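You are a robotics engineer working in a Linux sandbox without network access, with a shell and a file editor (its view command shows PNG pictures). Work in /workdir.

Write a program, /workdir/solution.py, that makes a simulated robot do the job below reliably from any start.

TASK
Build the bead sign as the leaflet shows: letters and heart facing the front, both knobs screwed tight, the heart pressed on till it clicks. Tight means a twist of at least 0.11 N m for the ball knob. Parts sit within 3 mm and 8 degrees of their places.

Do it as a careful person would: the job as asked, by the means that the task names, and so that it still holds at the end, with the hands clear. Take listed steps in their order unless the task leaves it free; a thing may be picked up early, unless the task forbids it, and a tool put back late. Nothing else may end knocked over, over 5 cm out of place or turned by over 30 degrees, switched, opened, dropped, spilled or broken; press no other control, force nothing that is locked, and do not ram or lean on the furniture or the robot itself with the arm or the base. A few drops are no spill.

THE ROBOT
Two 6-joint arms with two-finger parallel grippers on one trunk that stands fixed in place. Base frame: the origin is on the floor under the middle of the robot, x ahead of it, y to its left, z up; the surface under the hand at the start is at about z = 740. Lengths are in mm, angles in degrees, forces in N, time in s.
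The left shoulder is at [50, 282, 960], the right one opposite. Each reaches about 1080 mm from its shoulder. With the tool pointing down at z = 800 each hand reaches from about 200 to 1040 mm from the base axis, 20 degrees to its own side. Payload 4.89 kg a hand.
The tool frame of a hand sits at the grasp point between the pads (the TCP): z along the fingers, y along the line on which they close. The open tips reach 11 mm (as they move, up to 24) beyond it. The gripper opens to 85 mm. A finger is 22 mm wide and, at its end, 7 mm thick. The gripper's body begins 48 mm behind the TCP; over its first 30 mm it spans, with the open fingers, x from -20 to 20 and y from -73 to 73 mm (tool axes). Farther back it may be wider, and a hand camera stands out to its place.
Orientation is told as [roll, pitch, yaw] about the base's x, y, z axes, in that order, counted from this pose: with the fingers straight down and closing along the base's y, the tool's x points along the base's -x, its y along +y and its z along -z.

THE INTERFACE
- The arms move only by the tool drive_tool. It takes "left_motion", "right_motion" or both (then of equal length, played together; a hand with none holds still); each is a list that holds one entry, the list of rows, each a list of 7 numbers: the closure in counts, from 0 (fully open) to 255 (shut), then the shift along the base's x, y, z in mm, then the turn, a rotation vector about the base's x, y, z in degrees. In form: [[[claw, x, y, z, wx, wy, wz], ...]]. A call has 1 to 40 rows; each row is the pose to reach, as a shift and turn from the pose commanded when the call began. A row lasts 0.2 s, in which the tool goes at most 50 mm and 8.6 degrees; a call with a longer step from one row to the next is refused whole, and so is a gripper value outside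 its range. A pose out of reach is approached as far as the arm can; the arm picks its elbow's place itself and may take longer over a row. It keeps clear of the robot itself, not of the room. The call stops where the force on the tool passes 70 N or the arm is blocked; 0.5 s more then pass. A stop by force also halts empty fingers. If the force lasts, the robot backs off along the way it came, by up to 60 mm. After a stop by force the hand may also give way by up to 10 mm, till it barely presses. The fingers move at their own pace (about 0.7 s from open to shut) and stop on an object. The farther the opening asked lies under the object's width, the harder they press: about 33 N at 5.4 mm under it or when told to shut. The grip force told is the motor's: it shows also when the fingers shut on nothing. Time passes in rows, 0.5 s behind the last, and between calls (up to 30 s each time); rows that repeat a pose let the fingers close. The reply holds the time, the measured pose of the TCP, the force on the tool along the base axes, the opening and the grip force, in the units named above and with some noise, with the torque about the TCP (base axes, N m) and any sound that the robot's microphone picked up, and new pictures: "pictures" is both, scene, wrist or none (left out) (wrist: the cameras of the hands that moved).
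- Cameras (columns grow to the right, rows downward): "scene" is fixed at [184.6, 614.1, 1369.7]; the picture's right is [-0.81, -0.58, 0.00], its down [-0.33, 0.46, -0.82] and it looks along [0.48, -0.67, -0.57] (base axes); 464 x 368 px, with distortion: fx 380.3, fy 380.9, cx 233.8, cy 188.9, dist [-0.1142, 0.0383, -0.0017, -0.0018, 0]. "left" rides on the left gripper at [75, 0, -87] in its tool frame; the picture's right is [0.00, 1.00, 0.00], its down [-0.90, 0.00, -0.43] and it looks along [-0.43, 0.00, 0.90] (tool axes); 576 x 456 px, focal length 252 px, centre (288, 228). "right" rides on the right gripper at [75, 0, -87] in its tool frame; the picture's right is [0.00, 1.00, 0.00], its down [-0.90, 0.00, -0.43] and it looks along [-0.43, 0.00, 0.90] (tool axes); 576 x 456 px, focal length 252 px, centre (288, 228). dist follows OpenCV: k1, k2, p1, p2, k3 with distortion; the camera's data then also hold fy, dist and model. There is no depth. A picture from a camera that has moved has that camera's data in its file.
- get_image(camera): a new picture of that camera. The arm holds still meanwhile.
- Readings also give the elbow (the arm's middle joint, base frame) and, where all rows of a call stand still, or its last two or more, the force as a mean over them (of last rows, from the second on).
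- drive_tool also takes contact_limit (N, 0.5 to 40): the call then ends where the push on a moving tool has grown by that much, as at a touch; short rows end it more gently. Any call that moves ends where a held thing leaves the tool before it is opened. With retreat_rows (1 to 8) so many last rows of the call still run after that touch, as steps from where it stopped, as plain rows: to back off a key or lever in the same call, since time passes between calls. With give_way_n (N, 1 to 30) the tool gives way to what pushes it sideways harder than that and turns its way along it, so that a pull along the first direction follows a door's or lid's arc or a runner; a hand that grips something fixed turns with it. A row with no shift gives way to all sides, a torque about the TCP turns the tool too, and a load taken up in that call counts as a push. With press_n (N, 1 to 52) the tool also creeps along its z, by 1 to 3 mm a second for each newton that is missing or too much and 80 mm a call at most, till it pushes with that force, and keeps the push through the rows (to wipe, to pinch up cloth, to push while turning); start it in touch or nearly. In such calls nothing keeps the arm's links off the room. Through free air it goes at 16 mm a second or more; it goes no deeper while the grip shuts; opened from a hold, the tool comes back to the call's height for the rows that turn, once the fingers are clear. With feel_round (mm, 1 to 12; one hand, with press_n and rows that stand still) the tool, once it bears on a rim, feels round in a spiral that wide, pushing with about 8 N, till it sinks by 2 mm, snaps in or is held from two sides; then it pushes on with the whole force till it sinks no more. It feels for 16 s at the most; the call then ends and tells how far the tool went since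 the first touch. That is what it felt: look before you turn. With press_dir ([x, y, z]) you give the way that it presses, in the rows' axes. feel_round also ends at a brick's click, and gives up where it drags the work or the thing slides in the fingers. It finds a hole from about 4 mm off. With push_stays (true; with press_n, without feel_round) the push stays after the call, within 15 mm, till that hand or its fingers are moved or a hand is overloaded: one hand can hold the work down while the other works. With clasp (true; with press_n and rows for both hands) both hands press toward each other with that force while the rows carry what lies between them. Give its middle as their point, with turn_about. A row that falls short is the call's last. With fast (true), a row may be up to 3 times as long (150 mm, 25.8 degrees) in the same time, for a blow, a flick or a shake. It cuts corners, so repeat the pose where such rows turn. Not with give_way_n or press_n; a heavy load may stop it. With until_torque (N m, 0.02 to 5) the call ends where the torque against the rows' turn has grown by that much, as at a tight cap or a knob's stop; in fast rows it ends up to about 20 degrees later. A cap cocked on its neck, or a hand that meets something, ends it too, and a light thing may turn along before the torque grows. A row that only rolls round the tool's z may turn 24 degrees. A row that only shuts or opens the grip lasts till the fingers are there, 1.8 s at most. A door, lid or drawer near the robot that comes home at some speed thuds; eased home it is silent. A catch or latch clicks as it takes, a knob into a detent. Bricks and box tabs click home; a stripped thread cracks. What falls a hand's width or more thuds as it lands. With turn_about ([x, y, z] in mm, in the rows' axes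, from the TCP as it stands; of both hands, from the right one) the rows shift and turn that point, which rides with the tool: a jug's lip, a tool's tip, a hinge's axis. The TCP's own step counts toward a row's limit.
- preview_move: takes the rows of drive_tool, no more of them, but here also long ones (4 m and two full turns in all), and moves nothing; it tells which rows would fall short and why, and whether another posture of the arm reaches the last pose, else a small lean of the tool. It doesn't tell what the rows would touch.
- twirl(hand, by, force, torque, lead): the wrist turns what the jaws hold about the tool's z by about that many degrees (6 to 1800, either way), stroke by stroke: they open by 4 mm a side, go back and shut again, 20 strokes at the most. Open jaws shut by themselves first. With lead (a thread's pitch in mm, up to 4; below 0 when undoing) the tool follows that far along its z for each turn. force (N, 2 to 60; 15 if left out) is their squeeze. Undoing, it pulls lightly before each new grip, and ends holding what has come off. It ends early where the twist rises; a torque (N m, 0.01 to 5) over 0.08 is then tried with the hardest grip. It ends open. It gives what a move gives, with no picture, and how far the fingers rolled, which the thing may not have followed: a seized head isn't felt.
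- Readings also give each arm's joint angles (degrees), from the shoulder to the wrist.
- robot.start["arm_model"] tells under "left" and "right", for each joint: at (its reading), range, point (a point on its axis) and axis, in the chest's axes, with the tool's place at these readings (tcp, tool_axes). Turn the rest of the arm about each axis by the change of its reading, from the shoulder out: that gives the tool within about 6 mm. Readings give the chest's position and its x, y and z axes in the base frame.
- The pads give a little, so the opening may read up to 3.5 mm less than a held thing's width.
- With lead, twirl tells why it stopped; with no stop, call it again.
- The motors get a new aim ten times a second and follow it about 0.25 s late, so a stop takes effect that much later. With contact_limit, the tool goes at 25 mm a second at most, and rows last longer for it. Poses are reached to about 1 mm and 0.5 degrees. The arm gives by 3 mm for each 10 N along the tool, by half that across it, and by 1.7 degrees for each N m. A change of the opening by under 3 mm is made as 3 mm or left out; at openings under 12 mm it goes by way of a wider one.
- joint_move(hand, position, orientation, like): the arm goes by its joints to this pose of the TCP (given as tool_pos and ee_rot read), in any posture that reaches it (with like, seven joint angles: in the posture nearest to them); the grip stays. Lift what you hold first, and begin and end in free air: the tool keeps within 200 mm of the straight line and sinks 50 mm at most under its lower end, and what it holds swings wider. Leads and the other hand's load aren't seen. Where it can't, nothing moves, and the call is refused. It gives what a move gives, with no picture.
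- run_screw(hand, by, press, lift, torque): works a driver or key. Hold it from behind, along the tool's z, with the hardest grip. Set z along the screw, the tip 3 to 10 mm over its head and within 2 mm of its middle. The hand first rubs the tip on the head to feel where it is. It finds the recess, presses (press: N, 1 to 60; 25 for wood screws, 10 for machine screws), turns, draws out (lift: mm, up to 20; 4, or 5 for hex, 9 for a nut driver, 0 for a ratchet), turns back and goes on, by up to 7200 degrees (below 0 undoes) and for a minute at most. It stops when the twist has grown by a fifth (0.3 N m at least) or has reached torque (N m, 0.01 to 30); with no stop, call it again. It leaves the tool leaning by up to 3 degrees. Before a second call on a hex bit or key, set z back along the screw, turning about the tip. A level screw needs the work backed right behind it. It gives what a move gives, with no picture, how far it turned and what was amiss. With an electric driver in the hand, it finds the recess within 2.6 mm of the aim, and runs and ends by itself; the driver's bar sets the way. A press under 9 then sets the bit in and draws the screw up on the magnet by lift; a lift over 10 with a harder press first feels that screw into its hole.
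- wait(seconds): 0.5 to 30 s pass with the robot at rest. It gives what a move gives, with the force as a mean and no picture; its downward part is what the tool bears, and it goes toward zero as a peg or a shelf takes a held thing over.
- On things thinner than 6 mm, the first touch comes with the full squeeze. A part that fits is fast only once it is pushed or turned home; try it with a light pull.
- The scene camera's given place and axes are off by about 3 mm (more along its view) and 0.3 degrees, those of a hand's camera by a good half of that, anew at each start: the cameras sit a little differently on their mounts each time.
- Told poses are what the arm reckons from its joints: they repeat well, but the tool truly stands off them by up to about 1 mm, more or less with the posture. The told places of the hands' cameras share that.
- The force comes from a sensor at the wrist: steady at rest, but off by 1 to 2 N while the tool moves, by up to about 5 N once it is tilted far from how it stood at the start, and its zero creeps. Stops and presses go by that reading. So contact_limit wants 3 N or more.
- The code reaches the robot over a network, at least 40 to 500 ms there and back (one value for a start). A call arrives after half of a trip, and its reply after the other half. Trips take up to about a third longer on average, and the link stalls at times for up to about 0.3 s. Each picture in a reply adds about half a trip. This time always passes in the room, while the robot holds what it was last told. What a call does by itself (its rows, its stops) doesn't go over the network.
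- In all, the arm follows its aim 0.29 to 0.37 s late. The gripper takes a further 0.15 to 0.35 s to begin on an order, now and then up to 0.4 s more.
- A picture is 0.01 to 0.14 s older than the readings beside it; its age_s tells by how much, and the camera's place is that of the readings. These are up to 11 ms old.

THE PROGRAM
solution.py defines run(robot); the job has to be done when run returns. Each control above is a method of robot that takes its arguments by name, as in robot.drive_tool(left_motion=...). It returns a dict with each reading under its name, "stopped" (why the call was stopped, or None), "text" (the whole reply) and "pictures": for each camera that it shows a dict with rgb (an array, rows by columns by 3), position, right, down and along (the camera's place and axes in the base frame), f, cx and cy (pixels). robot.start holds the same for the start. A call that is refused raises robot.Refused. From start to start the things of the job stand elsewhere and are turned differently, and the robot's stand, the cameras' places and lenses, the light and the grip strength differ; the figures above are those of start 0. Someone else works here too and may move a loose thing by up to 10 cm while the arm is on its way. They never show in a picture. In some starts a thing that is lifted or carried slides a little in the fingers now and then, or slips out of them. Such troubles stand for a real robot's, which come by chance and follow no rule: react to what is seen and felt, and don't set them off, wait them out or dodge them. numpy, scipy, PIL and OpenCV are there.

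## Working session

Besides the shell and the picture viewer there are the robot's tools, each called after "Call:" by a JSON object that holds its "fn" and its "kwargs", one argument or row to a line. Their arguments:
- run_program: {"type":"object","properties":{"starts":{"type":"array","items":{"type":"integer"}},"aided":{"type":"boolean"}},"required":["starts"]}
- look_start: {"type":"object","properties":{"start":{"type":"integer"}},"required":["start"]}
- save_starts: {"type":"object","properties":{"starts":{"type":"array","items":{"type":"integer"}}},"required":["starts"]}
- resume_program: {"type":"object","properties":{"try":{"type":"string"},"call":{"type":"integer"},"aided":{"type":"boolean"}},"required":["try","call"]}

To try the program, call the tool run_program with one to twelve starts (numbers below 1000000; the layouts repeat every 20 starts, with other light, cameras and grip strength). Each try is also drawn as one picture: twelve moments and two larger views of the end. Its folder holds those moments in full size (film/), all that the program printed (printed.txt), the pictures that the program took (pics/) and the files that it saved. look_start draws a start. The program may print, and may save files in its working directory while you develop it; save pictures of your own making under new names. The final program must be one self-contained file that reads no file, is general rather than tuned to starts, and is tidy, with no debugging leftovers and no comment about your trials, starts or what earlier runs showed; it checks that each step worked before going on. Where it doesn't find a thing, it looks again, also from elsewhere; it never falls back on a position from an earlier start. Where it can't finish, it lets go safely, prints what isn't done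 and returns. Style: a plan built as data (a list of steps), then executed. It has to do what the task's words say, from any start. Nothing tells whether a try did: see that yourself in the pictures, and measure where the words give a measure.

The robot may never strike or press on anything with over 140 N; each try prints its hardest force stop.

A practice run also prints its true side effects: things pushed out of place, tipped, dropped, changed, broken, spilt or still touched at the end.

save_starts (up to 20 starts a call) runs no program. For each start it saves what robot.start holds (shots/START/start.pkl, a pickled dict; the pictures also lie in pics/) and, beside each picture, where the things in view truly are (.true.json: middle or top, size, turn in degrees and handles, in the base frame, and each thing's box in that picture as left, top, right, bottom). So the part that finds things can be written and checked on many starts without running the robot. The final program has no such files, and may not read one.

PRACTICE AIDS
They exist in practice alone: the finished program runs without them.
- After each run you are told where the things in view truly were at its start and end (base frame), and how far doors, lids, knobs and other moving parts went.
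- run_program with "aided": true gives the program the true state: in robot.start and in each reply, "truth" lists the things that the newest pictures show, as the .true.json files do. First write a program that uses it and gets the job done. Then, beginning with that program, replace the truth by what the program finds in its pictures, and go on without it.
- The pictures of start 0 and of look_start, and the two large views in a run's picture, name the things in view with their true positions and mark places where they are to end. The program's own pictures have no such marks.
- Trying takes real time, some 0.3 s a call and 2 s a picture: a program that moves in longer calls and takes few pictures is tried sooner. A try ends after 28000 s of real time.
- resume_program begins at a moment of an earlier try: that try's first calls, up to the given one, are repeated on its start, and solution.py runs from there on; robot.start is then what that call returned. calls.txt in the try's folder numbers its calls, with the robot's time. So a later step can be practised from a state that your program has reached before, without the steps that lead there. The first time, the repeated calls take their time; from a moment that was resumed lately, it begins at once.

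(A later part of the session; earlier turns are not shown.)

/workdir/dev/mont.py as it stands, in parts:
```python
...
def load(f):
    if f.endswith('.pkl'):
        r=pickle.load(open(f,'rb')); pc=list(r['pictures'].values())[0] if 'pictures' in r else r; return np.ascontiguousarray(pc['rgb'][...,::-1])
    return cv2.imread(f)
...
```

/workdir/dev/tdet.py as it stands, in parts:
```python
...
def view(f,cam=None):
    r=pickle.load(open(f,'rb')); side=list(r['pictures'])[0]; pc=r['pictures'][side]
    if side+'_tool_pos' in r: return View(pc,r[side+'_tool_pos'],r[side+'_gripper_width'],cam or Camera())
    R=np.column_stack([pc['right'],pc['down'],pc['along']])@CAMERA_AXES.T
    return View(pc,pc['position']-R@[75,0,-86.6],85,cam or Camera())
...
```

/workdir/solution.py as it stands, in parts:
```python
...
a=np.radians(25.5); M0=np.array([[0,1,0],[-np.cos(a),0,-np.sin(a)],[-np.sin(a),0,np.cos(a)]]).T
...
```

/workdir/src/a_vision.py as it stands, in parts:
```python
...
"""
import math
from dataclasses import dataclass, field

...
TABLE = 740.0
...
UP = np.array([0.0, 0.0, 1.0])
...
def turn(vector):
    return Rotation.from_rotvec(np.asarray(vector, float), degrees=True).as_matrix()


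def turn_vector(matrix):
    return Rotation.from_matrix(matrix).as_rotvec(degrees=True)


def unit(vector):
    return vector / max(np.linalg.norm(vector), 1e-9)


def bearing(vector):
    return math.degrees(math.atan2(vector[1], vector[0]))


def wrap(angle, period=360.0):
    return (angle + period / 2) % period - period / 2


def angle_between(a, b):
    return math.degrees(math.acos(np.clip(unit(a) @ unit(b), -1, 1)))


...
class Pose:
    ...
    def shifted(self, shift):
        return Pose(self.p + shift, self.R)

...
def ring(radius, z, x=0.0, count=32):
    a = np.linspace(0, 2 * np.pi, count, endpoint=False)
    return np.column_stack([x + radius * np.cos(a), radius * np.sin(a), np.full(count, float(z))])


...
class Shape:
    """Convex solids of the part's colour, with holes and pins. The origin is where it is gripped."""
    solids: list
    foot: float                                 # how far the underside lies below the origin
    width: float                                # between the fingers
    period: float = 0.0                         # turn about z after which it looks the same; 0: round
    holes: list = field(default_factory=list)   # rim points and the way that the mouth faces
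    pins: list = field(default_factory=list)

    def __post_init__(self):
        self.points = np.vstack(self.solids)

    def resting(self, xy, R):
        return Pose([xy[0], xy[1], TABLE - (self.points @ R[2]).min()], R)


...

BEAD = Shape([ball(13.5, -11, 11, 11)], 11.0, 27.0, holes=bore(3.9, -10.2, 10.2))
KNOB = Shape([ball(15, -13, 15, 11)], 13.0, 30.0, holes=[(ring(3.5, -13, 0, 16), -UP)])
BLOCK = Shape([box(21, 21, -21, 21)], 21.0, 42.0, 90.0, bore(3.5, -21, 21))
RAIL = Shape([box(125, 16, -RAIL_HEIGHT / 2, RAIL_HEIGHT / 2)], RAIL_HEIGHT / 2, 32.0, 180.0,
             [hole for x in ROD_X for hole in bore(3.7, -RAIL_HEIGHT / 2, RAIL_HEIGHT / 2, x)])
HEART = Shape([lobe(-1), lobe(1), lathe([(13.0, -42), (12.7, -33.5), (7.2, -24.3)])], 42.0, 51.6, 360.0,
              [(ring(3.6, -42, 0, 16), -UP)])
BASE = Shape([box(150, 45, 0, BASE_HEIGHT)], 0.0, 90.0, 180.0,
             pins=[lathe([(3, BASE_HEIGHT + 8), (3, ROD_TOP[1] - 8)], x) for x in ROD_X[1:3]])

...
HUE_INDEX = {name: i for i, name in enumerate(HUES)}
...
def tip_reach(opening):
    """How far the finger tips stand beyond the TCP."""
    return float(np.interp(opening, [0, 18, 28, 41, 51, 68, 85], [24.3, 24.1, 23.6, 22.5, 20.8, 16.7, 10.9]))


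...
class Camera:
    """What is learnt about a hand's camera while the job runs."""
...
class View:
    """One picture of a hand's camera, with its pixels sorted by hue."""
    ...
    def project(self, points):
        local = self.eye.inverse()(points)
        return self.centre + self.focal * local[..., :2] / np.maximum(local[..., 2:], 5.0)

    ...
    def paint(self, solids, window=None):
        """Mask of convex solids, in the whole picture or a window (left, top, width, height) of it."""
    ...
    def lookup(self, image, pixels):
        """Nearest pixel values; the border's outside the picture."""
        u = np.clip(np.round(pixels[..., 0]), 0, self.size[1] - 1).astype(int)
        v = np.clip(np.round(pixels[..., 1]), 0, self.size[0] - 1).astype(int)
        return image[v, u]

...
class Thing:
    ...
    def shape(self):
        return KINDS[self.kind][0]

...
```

View /workdir/v/a.png

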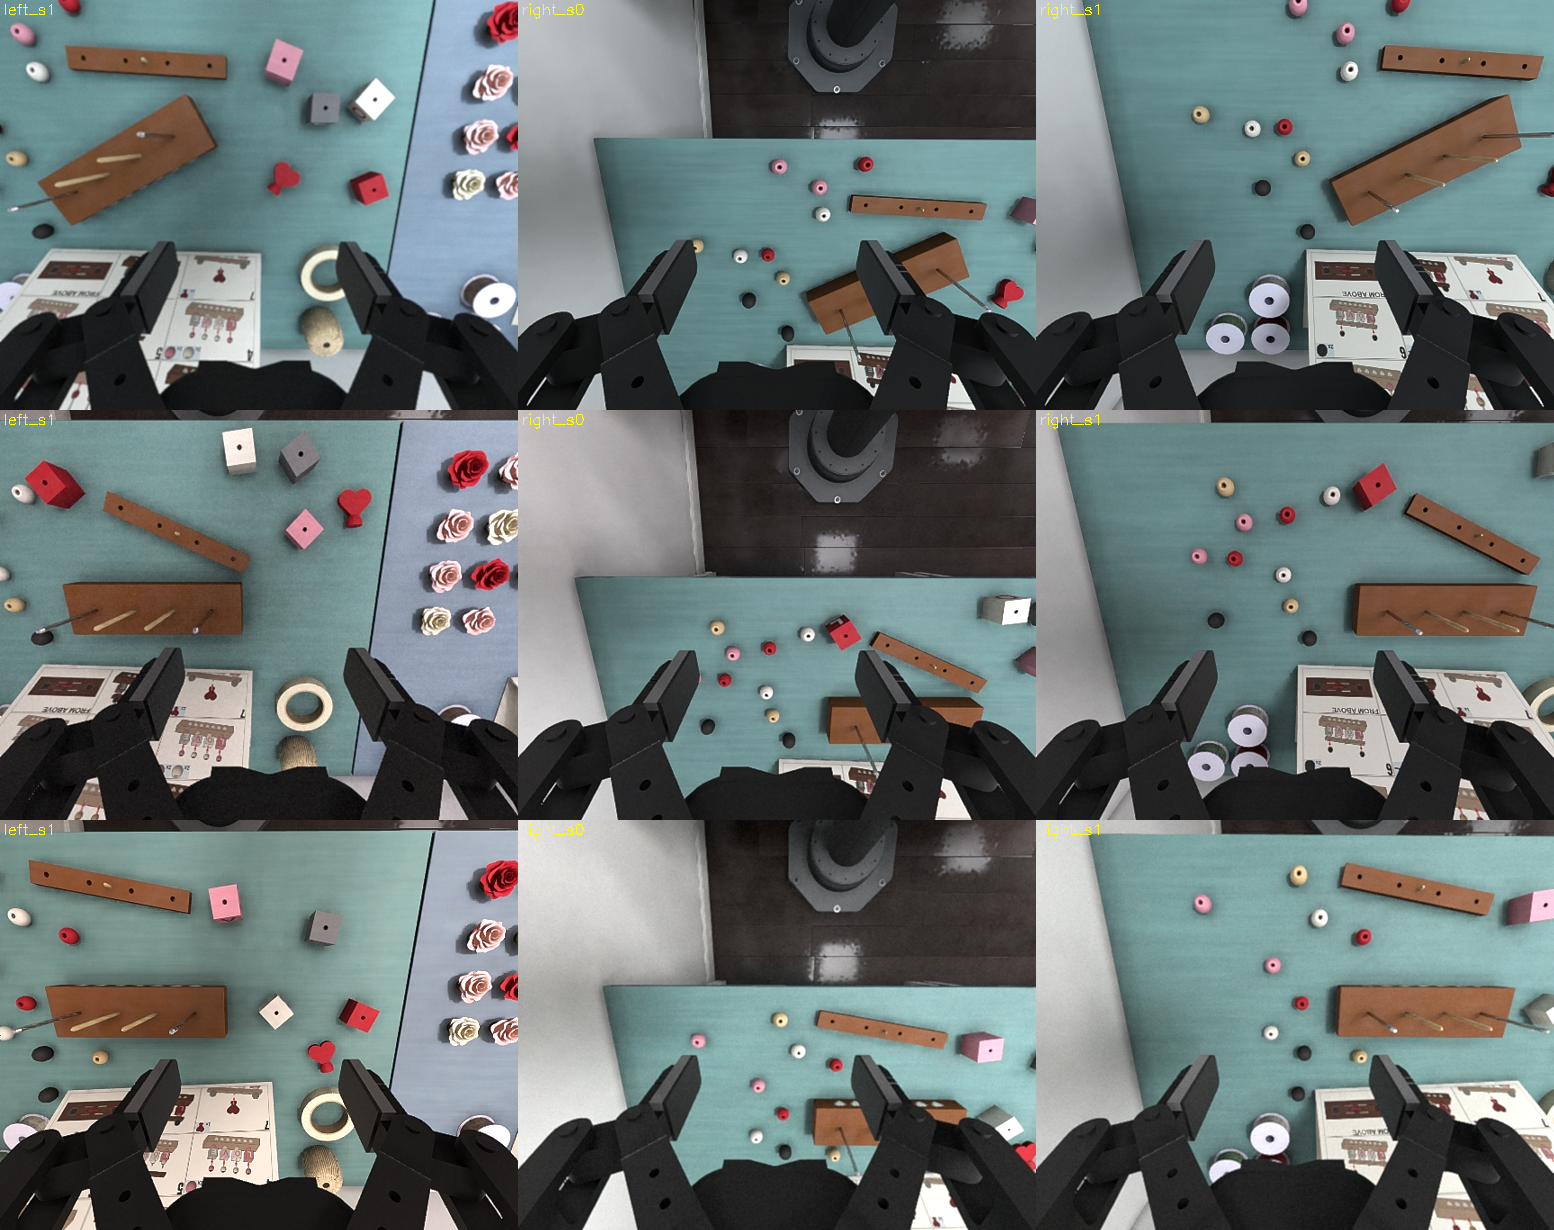

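View /workdir/v/b.png

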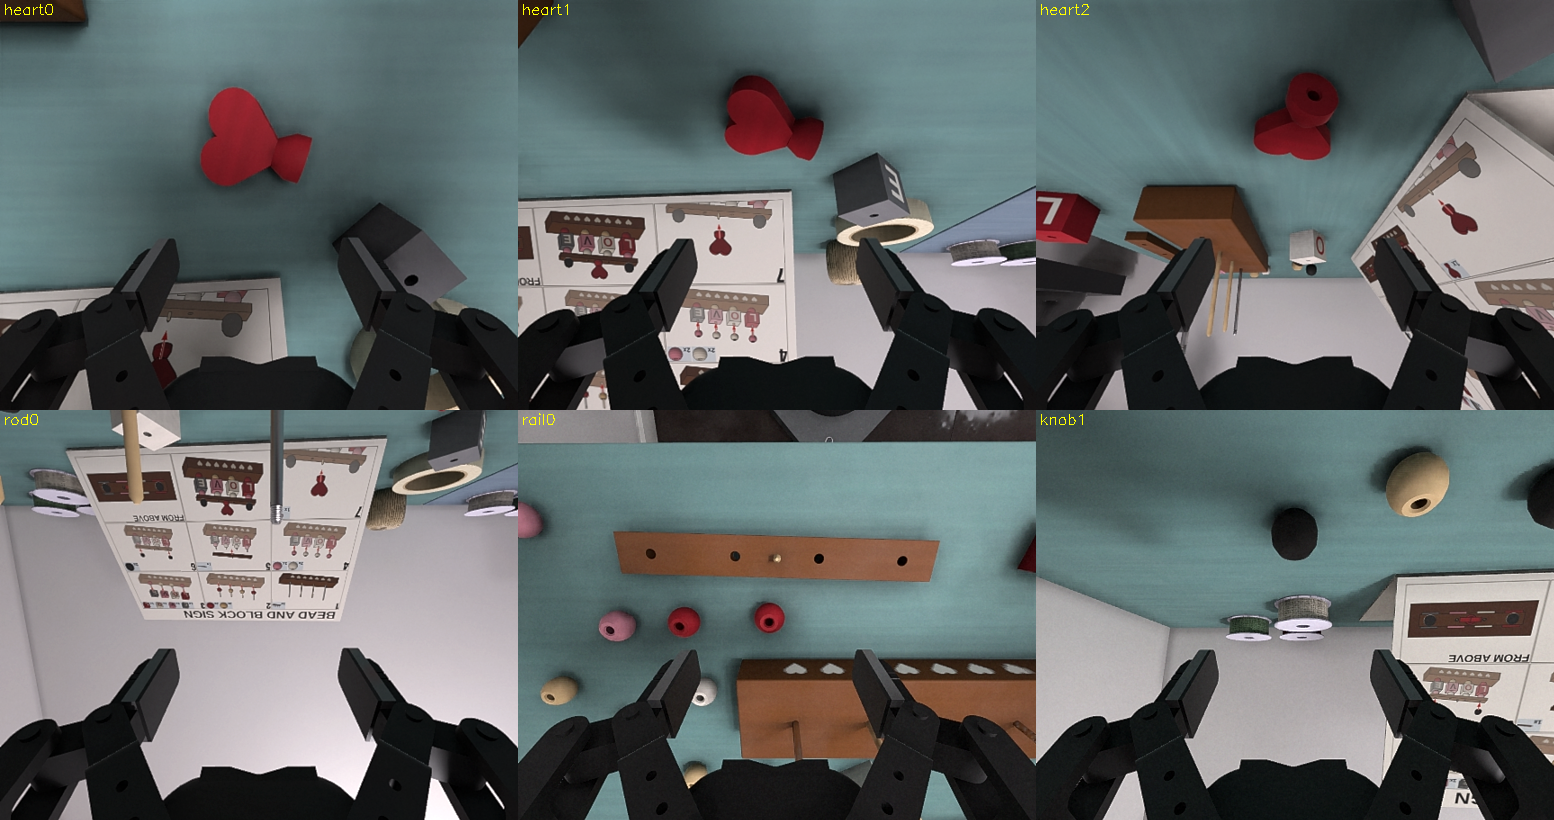

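```bash
cd /workdir; python3 - <<'E'
import pickle,json,glob,numpy as np
for s in range(20):
    r=pickle.load(open(f'shots/{s}/start.pkl','rb'))
    t=json.load(open(glob.glob(f'shots/{s}/pics/*scene.true.json')[0]))['things']
    print(s,r['chest position'],r['arm_model']['left']['point'][0],r['arm_model']['right']['point'][0],r['left_tool_pos'],r['right_tool_pos'],set(x['foot_top_z'][0] for x in t))
E
cat > src/b_hand.py <<'E'


# ---------------------------------------------------------------- free space

CELL = 3.0
GRID_X, GRID_Y = np.arange(150, 1200, CELL), np.arange(-900, 750, CELL)
LEVELS = np.array([0.0, 12, 25, 40, 60, 80, 100, 125, 150, 180, 220, 270])


class Room:
    """Heights of all that isn't part of the kit. Space counts as taken until the table is seen through it."""

    def __init__(self):
        self.cells = np.dstack(np.meshgrid(GRID_X, GRID_Y, [TABLE], indexing="ij"))
        self.height = np.full(self.cells.shape[:2], np.inf)

    def carve(self, view, kit):
        for hue, region in (("table", True), ("blue", self.cells[..., 1] > 0)):
            bare = cv2.morphologyEx((view.hues == HUE_INDEX[hue]).astype(np.uint8), cv2.MORPH_OPEN, np.ones((5, 5)))
            _, labels, stats, _ = cv2.connectedComponentsWithStats(bare)
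            bare = (bare > 0) & (stats[labels, cv2.CC_STAT_AREA] > 1500)
            bare = (bare | (cv2.dilate(view.paint(kit), np.ones((11, 11))) > 0)) & (view.margin > 3)
            for level in LEVELS:
                todo = (self.height > level) & region
                clear = view.lookup(bare, view.project(self.cells[todo] + level * UP))
                self.height[todo] = np.where(clear, level, self.height[todo])

    def heights(self):
        """Nothing stands before the table, and what is tall on it (the leaflet) leans away."""
        free, x = self.height == 0, GRID_X[:, None]
        last_free = np.maximum.accumulate(np.where(free, x, -np.inf), axis=0)
        before = np.isinf(last_free) & free.any(axis=0) & (x < 430)
        return np.where(before, 0.0, np.minimum(self.height, 70 + 2.2 * (x - last_free)))


class Space:
    """For each level, the distance to the nearest thing that rises above it; below zero inside one."""

    def __init__(self, room, solids=()):
        tops = np.zeros(room.height.shape, np.float32)
        for solid in sorted(solids, key=lambda solid: solid[:, 2].max()):
            corners = np.round((solid[:, 1::-1] - (GRID_Y[0], GRID_X[0])) / CELL * 8).astype(np.int32)
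            cv2.fillConvexPoly(tops, cv2.convexHull(corners), float(solid[:, 2].max() - TABLE), shift=3)
        tops = np.maximum(tops, room.heights())
        masks = [(tops > level).astype(np.uint8) for level in LEVELS]
        self.distance = CELL * np.array([cv2.distanceTransform(1 - mask, cv2.DIST_L2, 5)
                                         - cv2.distanceTransform(mask, cv2.DIST_L2, 5) for mask in masks])

    def gaps(self, centres, radii):
        level = np.searchsorted(LEVELS, centres[:, 2] - radii - TABLE - 8, side="right") - 1
        i = np.clip(np.round((centres[:, 0] - GRID_X[0]) / CELL), 0, len(GRID_X) - 1).astype(int)
        j = np.clip(np.round((centres[:, 1] - GRID_Y[0]) / CELL), 0, len(GRID_Y) - 1).astype(int)
        return self.distance[np.maximum(level, 0), i, j] - radii


# ---------------------------------------------------------------- the arms

DOWN = np.diag([-1.0, 1.0, -1.0])
UPPER_ARM, FOREARM, ARM_OFFSET, WRIST_LINK, HAND_LENGTH = 425.0, 392.0, 134.0, 100.0, 242.0
FULL_REACH, FULL_ROLL, WIDE = 810.0, 166.0, 85.0


class Setback(Exception):
    """Something went otherwise than meant."""


def facing(yaw, pitch=0.0, roll=0.0):
    return Rotation.from_euler("xyz", [roll, pitch, yaw], degrees=True).as_matrix() @ DOWN


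def lean(tool):
    return angle_between(tool.R[:, 2], -UP)


def apart(a, b):
    """Distance and angle between two poses."""
    return np.linalg.norm(a.p - b.p), np.linalg.norm(turn_vector(a.R @ b.R.T))


@functools.cache
def gripper_balls(opening):
    """Balls (x, y, z, radius) that fill the fingers, and others for the body and the camera."""
    tip, half = tip_reach(opening), opening / 2
    fingers = [(x, side * (half + radius), tip - back, radius) for side in (-1, 1) for x in (-7.5, 0, 7.5)
               for back, radius in ((3.5, 3.5), (15, 6), (33, 7))]
    body = [(x, side * y, z, 12) for side in (-1, 1) for x in (-6, 6)
            for y, z in ((half + 4, tip - 54), (half + 22, tip - 56), (half / 3 + 45, -80))]
    body += [(0, 0, -72, 22), (0, 0, -105, 38), (0, 0, -160, 42), (72, -14, -104, 22), (72, 14, -104, 22)]
    return np.array(fingers, float), np.array(body, float)


class Hand:
    """One arm with its gripper and camera."""

    def __init__(self, robot, side):
        self.robot, self.side = robot, side
        self.outward = 1 if side == "left" else -1
        self.shoulder = np.array([60.0, 420.0 * self.outward, 960.0])
        self.home = Pose([340, 340 * self.outward, 1060], facing(0))
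        self.camera = Camera()
        self.held = None    # the part in the fingers, with its pose in the tool frame
        self.note(robot.start)
        self.aim, self.opening = self.pose, round(self.width)

    def note(self, reply):
        roll, pitch, yaw = reply[f"{self.side}_ee_rot"]
        self.pose = Pose(reply[f"{self.side}_tool_pos"], facing(yaw, pitch, roll))
        self.width = reply[f"{self.side}_gripper_width"]
        self.force = np.array(reply[f"{self.side}_contact_force"])
        self.torque = np.array(reply[f"{self.side}_ft_torque"])

    # ---- what the arm can do

    def heading(self, tool):
        offset = tool.p - HAND_LENGTH * tool.R[:, 2] - self.shoulder
        aside = math.asin(min(ARM_OFFSET / math.hypot(*offset[:2]), 1.0))
        return bearing(offset) + self.outward * math.degrees(aside)

    def posture(self, tool):
        """Points along the wrist and forearm, the arm's stretch, and the last joint's angle."""
        heading = math.radians(self.heading(tool))
        across = np.array([-math.sin(heading), math.cos(heading), 0.0])
        link = unit(np.cross(across, tool.R[:, 2]))
        wrist = tool.p - HAND_LENGTH * tool.R[:, 2]
        corner = wrist + WRIST_LINK * link
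        end = corner + self.outward * ARM_OFFSET * across
        stretch = np.linalg.norm(end - self.shoulder)
        along = (end - self.shoulder) / stretch
        foot = min((stretch ** 2 + UPPER_ARM ** 2 - FOREARM ** 2) / (2 * stretch), UPPER_ARM)
        elbow = self.shoulder + foot * along + math.sqrt(UPPER_ARM ** 2 - foot ** 2) * np.cross(along, across)
        points = np.array([wrist, corner, *np.linspace(end, elbow, 4)])
        return points, stretch, bearing(link @ tool.R)

    def crowding(self, tool, opening, space):
        """Grows as the arm or its load nears an obstacle; about 10 at a touch."""
        fingers, body = gripper_balls(opening)
        groups = [(tool(fingers[:, :3]), fingers[:, 3], 9), (tool(body[:, :3]), body[:, 3], 16),
                  (self.posture(tool)[0], 55.0, 25)]
        if min((centres[:, 2] - radii).min() for centres, radii, _ in groups) < TABLE + 1:
            return math.inf
        if self.held:
            groups.append(((tool @ self.held.pose)(self.held.shape.probes), 0.0, 12))
        return sum(10 * max(1 - space.gaps(centres, radii).min() / wanted, 0) ** 2
                   for centres, radii, wanted in groups)

    def strain(self, tool, opening, space):
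        """How awkward a pose is; infinite out of reach."""
        _, stretch, roll = self.posture(tool)
        if not 260 < stretch < FULL_REACH or abs(roll) > FULL_ROLL or lean(tool) > 80:
            return math.inf
        return self.crowding(tool, opening, space) + (max(stretch - 740, 0) / 50) ** 2 + (roll / 130) ** 2

    def within_reach(self, tool):
        while self.posture(tool)[1] > FULL_REACH - 4:
            tool = tool.shifted(4 * unit((self.shoulder - tool.p) * (1, 1, 0)))
        return tool

    def route(self, stops, step, swing=6.0):
        """Poses along straight legs between stops, never turning through the last joint's limit."""
        def angles(pose):
            roll, pitch, yaw = Rotation.from_matrix(pose.R @ DOWN).as_euler("xyz", degrees=True)
            heading = self.heading(pose)
            return np.array([heading + wrap(yaw - heading), pitch, roll])

        poses = []
        for start, end in zip(stops, stops[1:]):
            first, last = angles(start), angles(end)
            count = math.ceil(max(np.linalg.norm(end.p - start.p) / step, np.linalg.norm(last - first) / swing))
            poses += [Pose(start.p + (end.p - start.p) * k / count, facing(*(first + (last - first) * k / count)))
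                      for k in range(1, count + 1)]
        return poses or [stops[-1]]

    # ---- moving

    def drive(self, poses, **options):
        """One call. Keeps track of the commanded pose, and notices a lost load."""
        closure = 255 * (1 - self.opening / WIDE)
        rows = [[float(v) for v in (closure, *(pose.p - self.aim.p), *turn_vector(pose.R @ self.aim.R.T))]
                for pose in poses]
        reply = self.robot.drive_tool(**{f"{self.side}_motion": [rows]}, **options)
        self.note(reply)
        distance, angle = apart(self.pose, poses[-1])
        if reply["stopped"] or distance > 1.5 or angle > 1.0:
            self.aim = self.pose
        else:
            self.aim = Pose(poses[-1].p + 0.15 * (self.pose.p - poses[-1].p),
                            turn(0.15 * turn_vector(self.pose.R @ poses[-1].R.T)) @ poses[-1].R)
        if self.held and self.width < self.held.shape.width / 3:
            kind, self.held = self.held.kind, None
            raise Setback(f"the {kind} slipped out of the fingers")
        return reply

    def move(self, *stops, step=35.0):
        poses = self.route([self.aim, *stops], step)
        for first in range(0, len(poses), 20):
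            chunk = poses[first:first + 20]
            reply = self.drive(chunk + chunk[-1:])
            if reply["stopped"]:
                raise Setback(f"the {self.side} arm was stopped: {reply['stopped']}")
        if apart(self.pose, stops[-1])[0] > 10:
            raise Setback(f"the {self.side} arm fell short")

    def feel(self, goal, limit, step=4.0):
        """Goes straight toward a pose until something pushes back; tells whether it did."""
        poses = self.route([self.aim, goal], max(step, apart(self.aim, goal)[0] / 38))
        return bool(self.drive(poses, contact_limit=limit)["stopped"])

    def travel(self, goal, space):
        """Goes up, across and down to a pose by the least crowded of a few ways."""
        start, best = self.aim, (math.inf, [goal])
        for rise in (0, 40, 80, 120, 170, 230):
            z = max(start.p[2], goal.p[2]) + rise
            first, last = (self.within_reach(pose.shifted((z - pose.p[2]) * UP)) for pose in (start, goal))
            halfway = self.route([first, last], 20)
            halfway = halfway[len(halfway) // 2]
            for back in (0, 90, 180):
                penalty = rise / 60 + back / 60
                if penalty >= best[0] or z > 1130:
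                    continue
                stops = [first, halfway.shifted([-back, 0, 0]), last, goal]
                poses = self.route([start, *stops[:3]], 20, 12)[1:] or [last]
                cost = penalty + max(self.crowding(pose, self.opening, space) for pose in poses)
                best = min(best, (cost, stops), key=lambda way: way[0])
        self.move(*best[1])

    def rise(self, height):
        self.move(self.within_reach(self.aim.shifted(height * UP)), step=20)

    def set_fingers(self, opening):
        if opening != self.opening:
            self.opening = opening
            self.drive([self.aim] * 3)

    def release(self):
        width, self.held = self.width, None
        self.set_fingers(min(round(width + 12), WIDE))

    def picture(self):
        reply = self.drive([self.aim] * 2, pictures="wrist")
        return View(reply["pictures"][self.side], self.pose.p, self.width, self.camera)
E
python3 - <<'E'
import re
s=open('/workdir/src/a_vision.py').read()
s=s.replace("import math\nfrom dataclasses","import functools\nimport math\nfrom dataclasses")
s=s.replace("""    width: float                                # between the fingers
    period""","""    width: float                                # between the fingers
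    bite: float                                 # how far the finger tips should reach past the origin
    period""")
s=s.replace("""        self.points = np.vstack(self.solids)
""","""        self.points = np.vstack(self.solids)
        low, high = self.points.min(axis=0), self.points.max(axis=0)
        spans = [np.linspace(a, b, 2 + int((b - a) / 12)) for a, b in zip(low, high)]
        self.probes = np.stack(np.meshgrid(*spans), axis=-1).reshape(-1, 3)
""")
s=s.replace("11.0, 27.0, holes","11.0, 27.0, 8.0, holes").replace("13.0, 30.0, holes","13.0, 30.0, 8.0, holes").replace("21.0, 42.0, 90.0,","21.0, 42.0, 0.0, 90.0,")
s=s.replace("RAIL_HEIGHT / 2, 32.0, 180.0,","RAIL_HEIGHT / 2, 32.0, 5.0, 180.0,").replace("42.0, 51.6, 360.0,","42.0, 51.6, 6.0,\n              360.0,").replace("360.0,\n              [(ring(3.6","360.0, [(ring(3.6").replace("0.0, 90.0, 180.0,\n             pins","0.0, 90.0, 0.0, 180.0,\n             pins")
open('/workdir/src/a_vision.py','w').write(s)
E
sed -n '/^BEAD =/,/^KINDS/p' src/a_vision.py
```

```text
0 [-0.1, -0.1, 960.1] [60.0, 420.0, 0.0] [60.0, -420.0, 0.0] [677.3, 241.4, 1024.8] [515.0, -311.3, 1003.9] {740.0}
1 [0.0, -0.1, 960.1] [60.0, 420.0, 0.0] [60.0, -420.0, 0.0] [544.7, 135.8, 1040.2] [610.5, -400.5, 1098.4] {740.0}
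2 [0.0, 0.0, 959.9] [60.0, 420.0, 0.0] [60.0, -420.0, 0.0] [520.5, 207.2, 1027.8] [643.4, -279.9, 1009.2] {740.0}
3 [-0.0, 0.0, 960.0] [60.0, 420.0, 0.0] [60.0, -420.0, 0.0] [547.3, 120.9, 998.2] [503.4, -334.2, 1014.4] {740.0}
4 [0.1, -0.0, 960.0] [60.0, 420.0, 0.0] [60.0, -420.0, 0.0] [587.4, 88.3, 1054.7] [579.8, -399.7, 1068.7] {740.0}
5 [0.0, 0.2, 959.9] [60.0, 420.0, 0.0] [60.0, -420.0, 0.0] [533.0, 173.2, 1061.9] [653.0, -286.7, 1044.7] {740.0}
6 [0.0, -0.3, 960.1] [60.0, 420.0, 0.0] [60.0, -420.0, 0.0] [541.9, 143.1, 1066.5] [659.8, -340.9, 1018.3] {740.0}
7 [0.0, -0.0, 960.1] [60.0, 420.0, 0.0] [60.0, -420.0, 0.0] [615.8, 116.2, 1006.5] [648.8, -374.1, 1025.7] {740.0}
8 [-0.2, 0.2, 959.9] [60.0, 420.0, 0.0] [60.0, -420.0, 0.0] [543.4, 138.0, 1055.3] [541.1, -378.2, 1002.5] {740.0}
9 [-0.1, -0.1, 960.1] [60.0, 420.0, 0.0] [60.0, -420.0, 0.0] [521.2, 206.7, 1051.2] [555.7, -317.6, 1086.9] {740.0}
10 [0.1, 0.0, 960.0] [60.0, 420.0, 0.0] [60.0, -420.0, 0.0] [557.7, 234.9, 1043.6] [502.5, -249.4, 1066.4] {740.0}
11 [0.1, 0.1, 960.0] [60.0, 420.0, 0.0] [60.0, -420.0, 0.0] [644.6, 195.9, 1070.0] [607.1, -379.1, 1036.5] {740.0}
12 [0.0, -0.1, 959.9] [60.0, 420.0, 0.0] [60.0, -420.0, 0.0] [684.8, 285.6, 1027.5] [714.3, -342.4, 997.5] {740.0}
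13 [0.1, -0.1, 960.1] [60.0, 420.0, 0.0] [60.0, -420.0, 0.0] [542.3, 141.8, 1007.4] [606.6, -329.6, 1088.9] {740.0}
14 [-0.1, -0.0, 960.0] [60.0, 420.0, 0.0] [60.0, -420.0, 0.0] [544.3, 134.2, 1056.7] [664.4, -425.0, 1037.4] {740.0}
15 [-0.0, 0.0, 960.0] [60.0, 420.0, 0.0] [60.0, -420.0, 0.0] [644.1, 57.5, 1013.5] [626.2, -497.6, 1085.0] {740.0}
16 [-0.1, -0.1, 960.0] [60.0, 420.0, 0.0] [60.0, -420.0, 0.0] [537.8, 157.0, 1020.3] [541.5, -303.9, 1033.0] {740.0}
17 [-0.0, 0.2, 960.0] [60.0, 420.0, 0.0] [60.0, -420.0, 0.0] [594.3, 127.9, 1068.5] [596.9, -339.0, 1008.0] {740.0}
18 [-0.1, 0.1, 960.1] [60.0, 420.0, 0.0] [60.0, -420.0, 0.0] [535.5, 166.4, 1051.3] [611.7, -396.2, 1097.3] {740.0}
19 [0.1, 0.0, 960.0] [60.0, 420.0, 0.0] [60.0, -420.0, 0.0] [557.0, 217.6, 1029.8] [600.9, -240.1, 1072.3] {740.0}
BEAD = Shape([ball(13.5, -11, 11, 11)], 11.0, 27.0, 8.0, holes=bore(3.9, -10.2, 10.2))
KNOB = Shape([ball(15, -13, 15, 11)], 13.0, 30.0, 8.0, holes=[(ring(3.5, -13, 0, 16), -UP)])
BLOCK = Shape([box(21, 21, -21, 21)], 21.0, 42.0, 0.0, 90.0, bore(3.5, -21, 21))
RAIL = Shape([box(125, 16, -RAIL_HEIGHT / 2, RAIL_HEIGHT / 2)], RAIL_HEIGHT / 2, 32.0, 5.0, 180.0,
             [hole for x in ROD_X for hole in bore(3.7, -RAIL_HEIGHT / 2, RAIL_HEIGHT / 2, x)])
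HEART = Shape([lobe(-1), lobe(1), lathe([(13.0, -42), (12.7, -33.5), (7.2, -24.3)])], 42.0, 51.6, 6.0,
              360.0, [(ring(3.6, -42, 0, 16), -UP)])
BASE = Shape([box(150, 45, 0, BASE_HEIGHT)], 0.0, 90.0, 0.0, 180.0,
             pins=[lathe([(3, BASE_HEIGHT + 8), (3, ROD_TOP[1] - 8)], x) for x in ROD_X[1:3]])

KINDS = {   # name: shape, colour, how many
```

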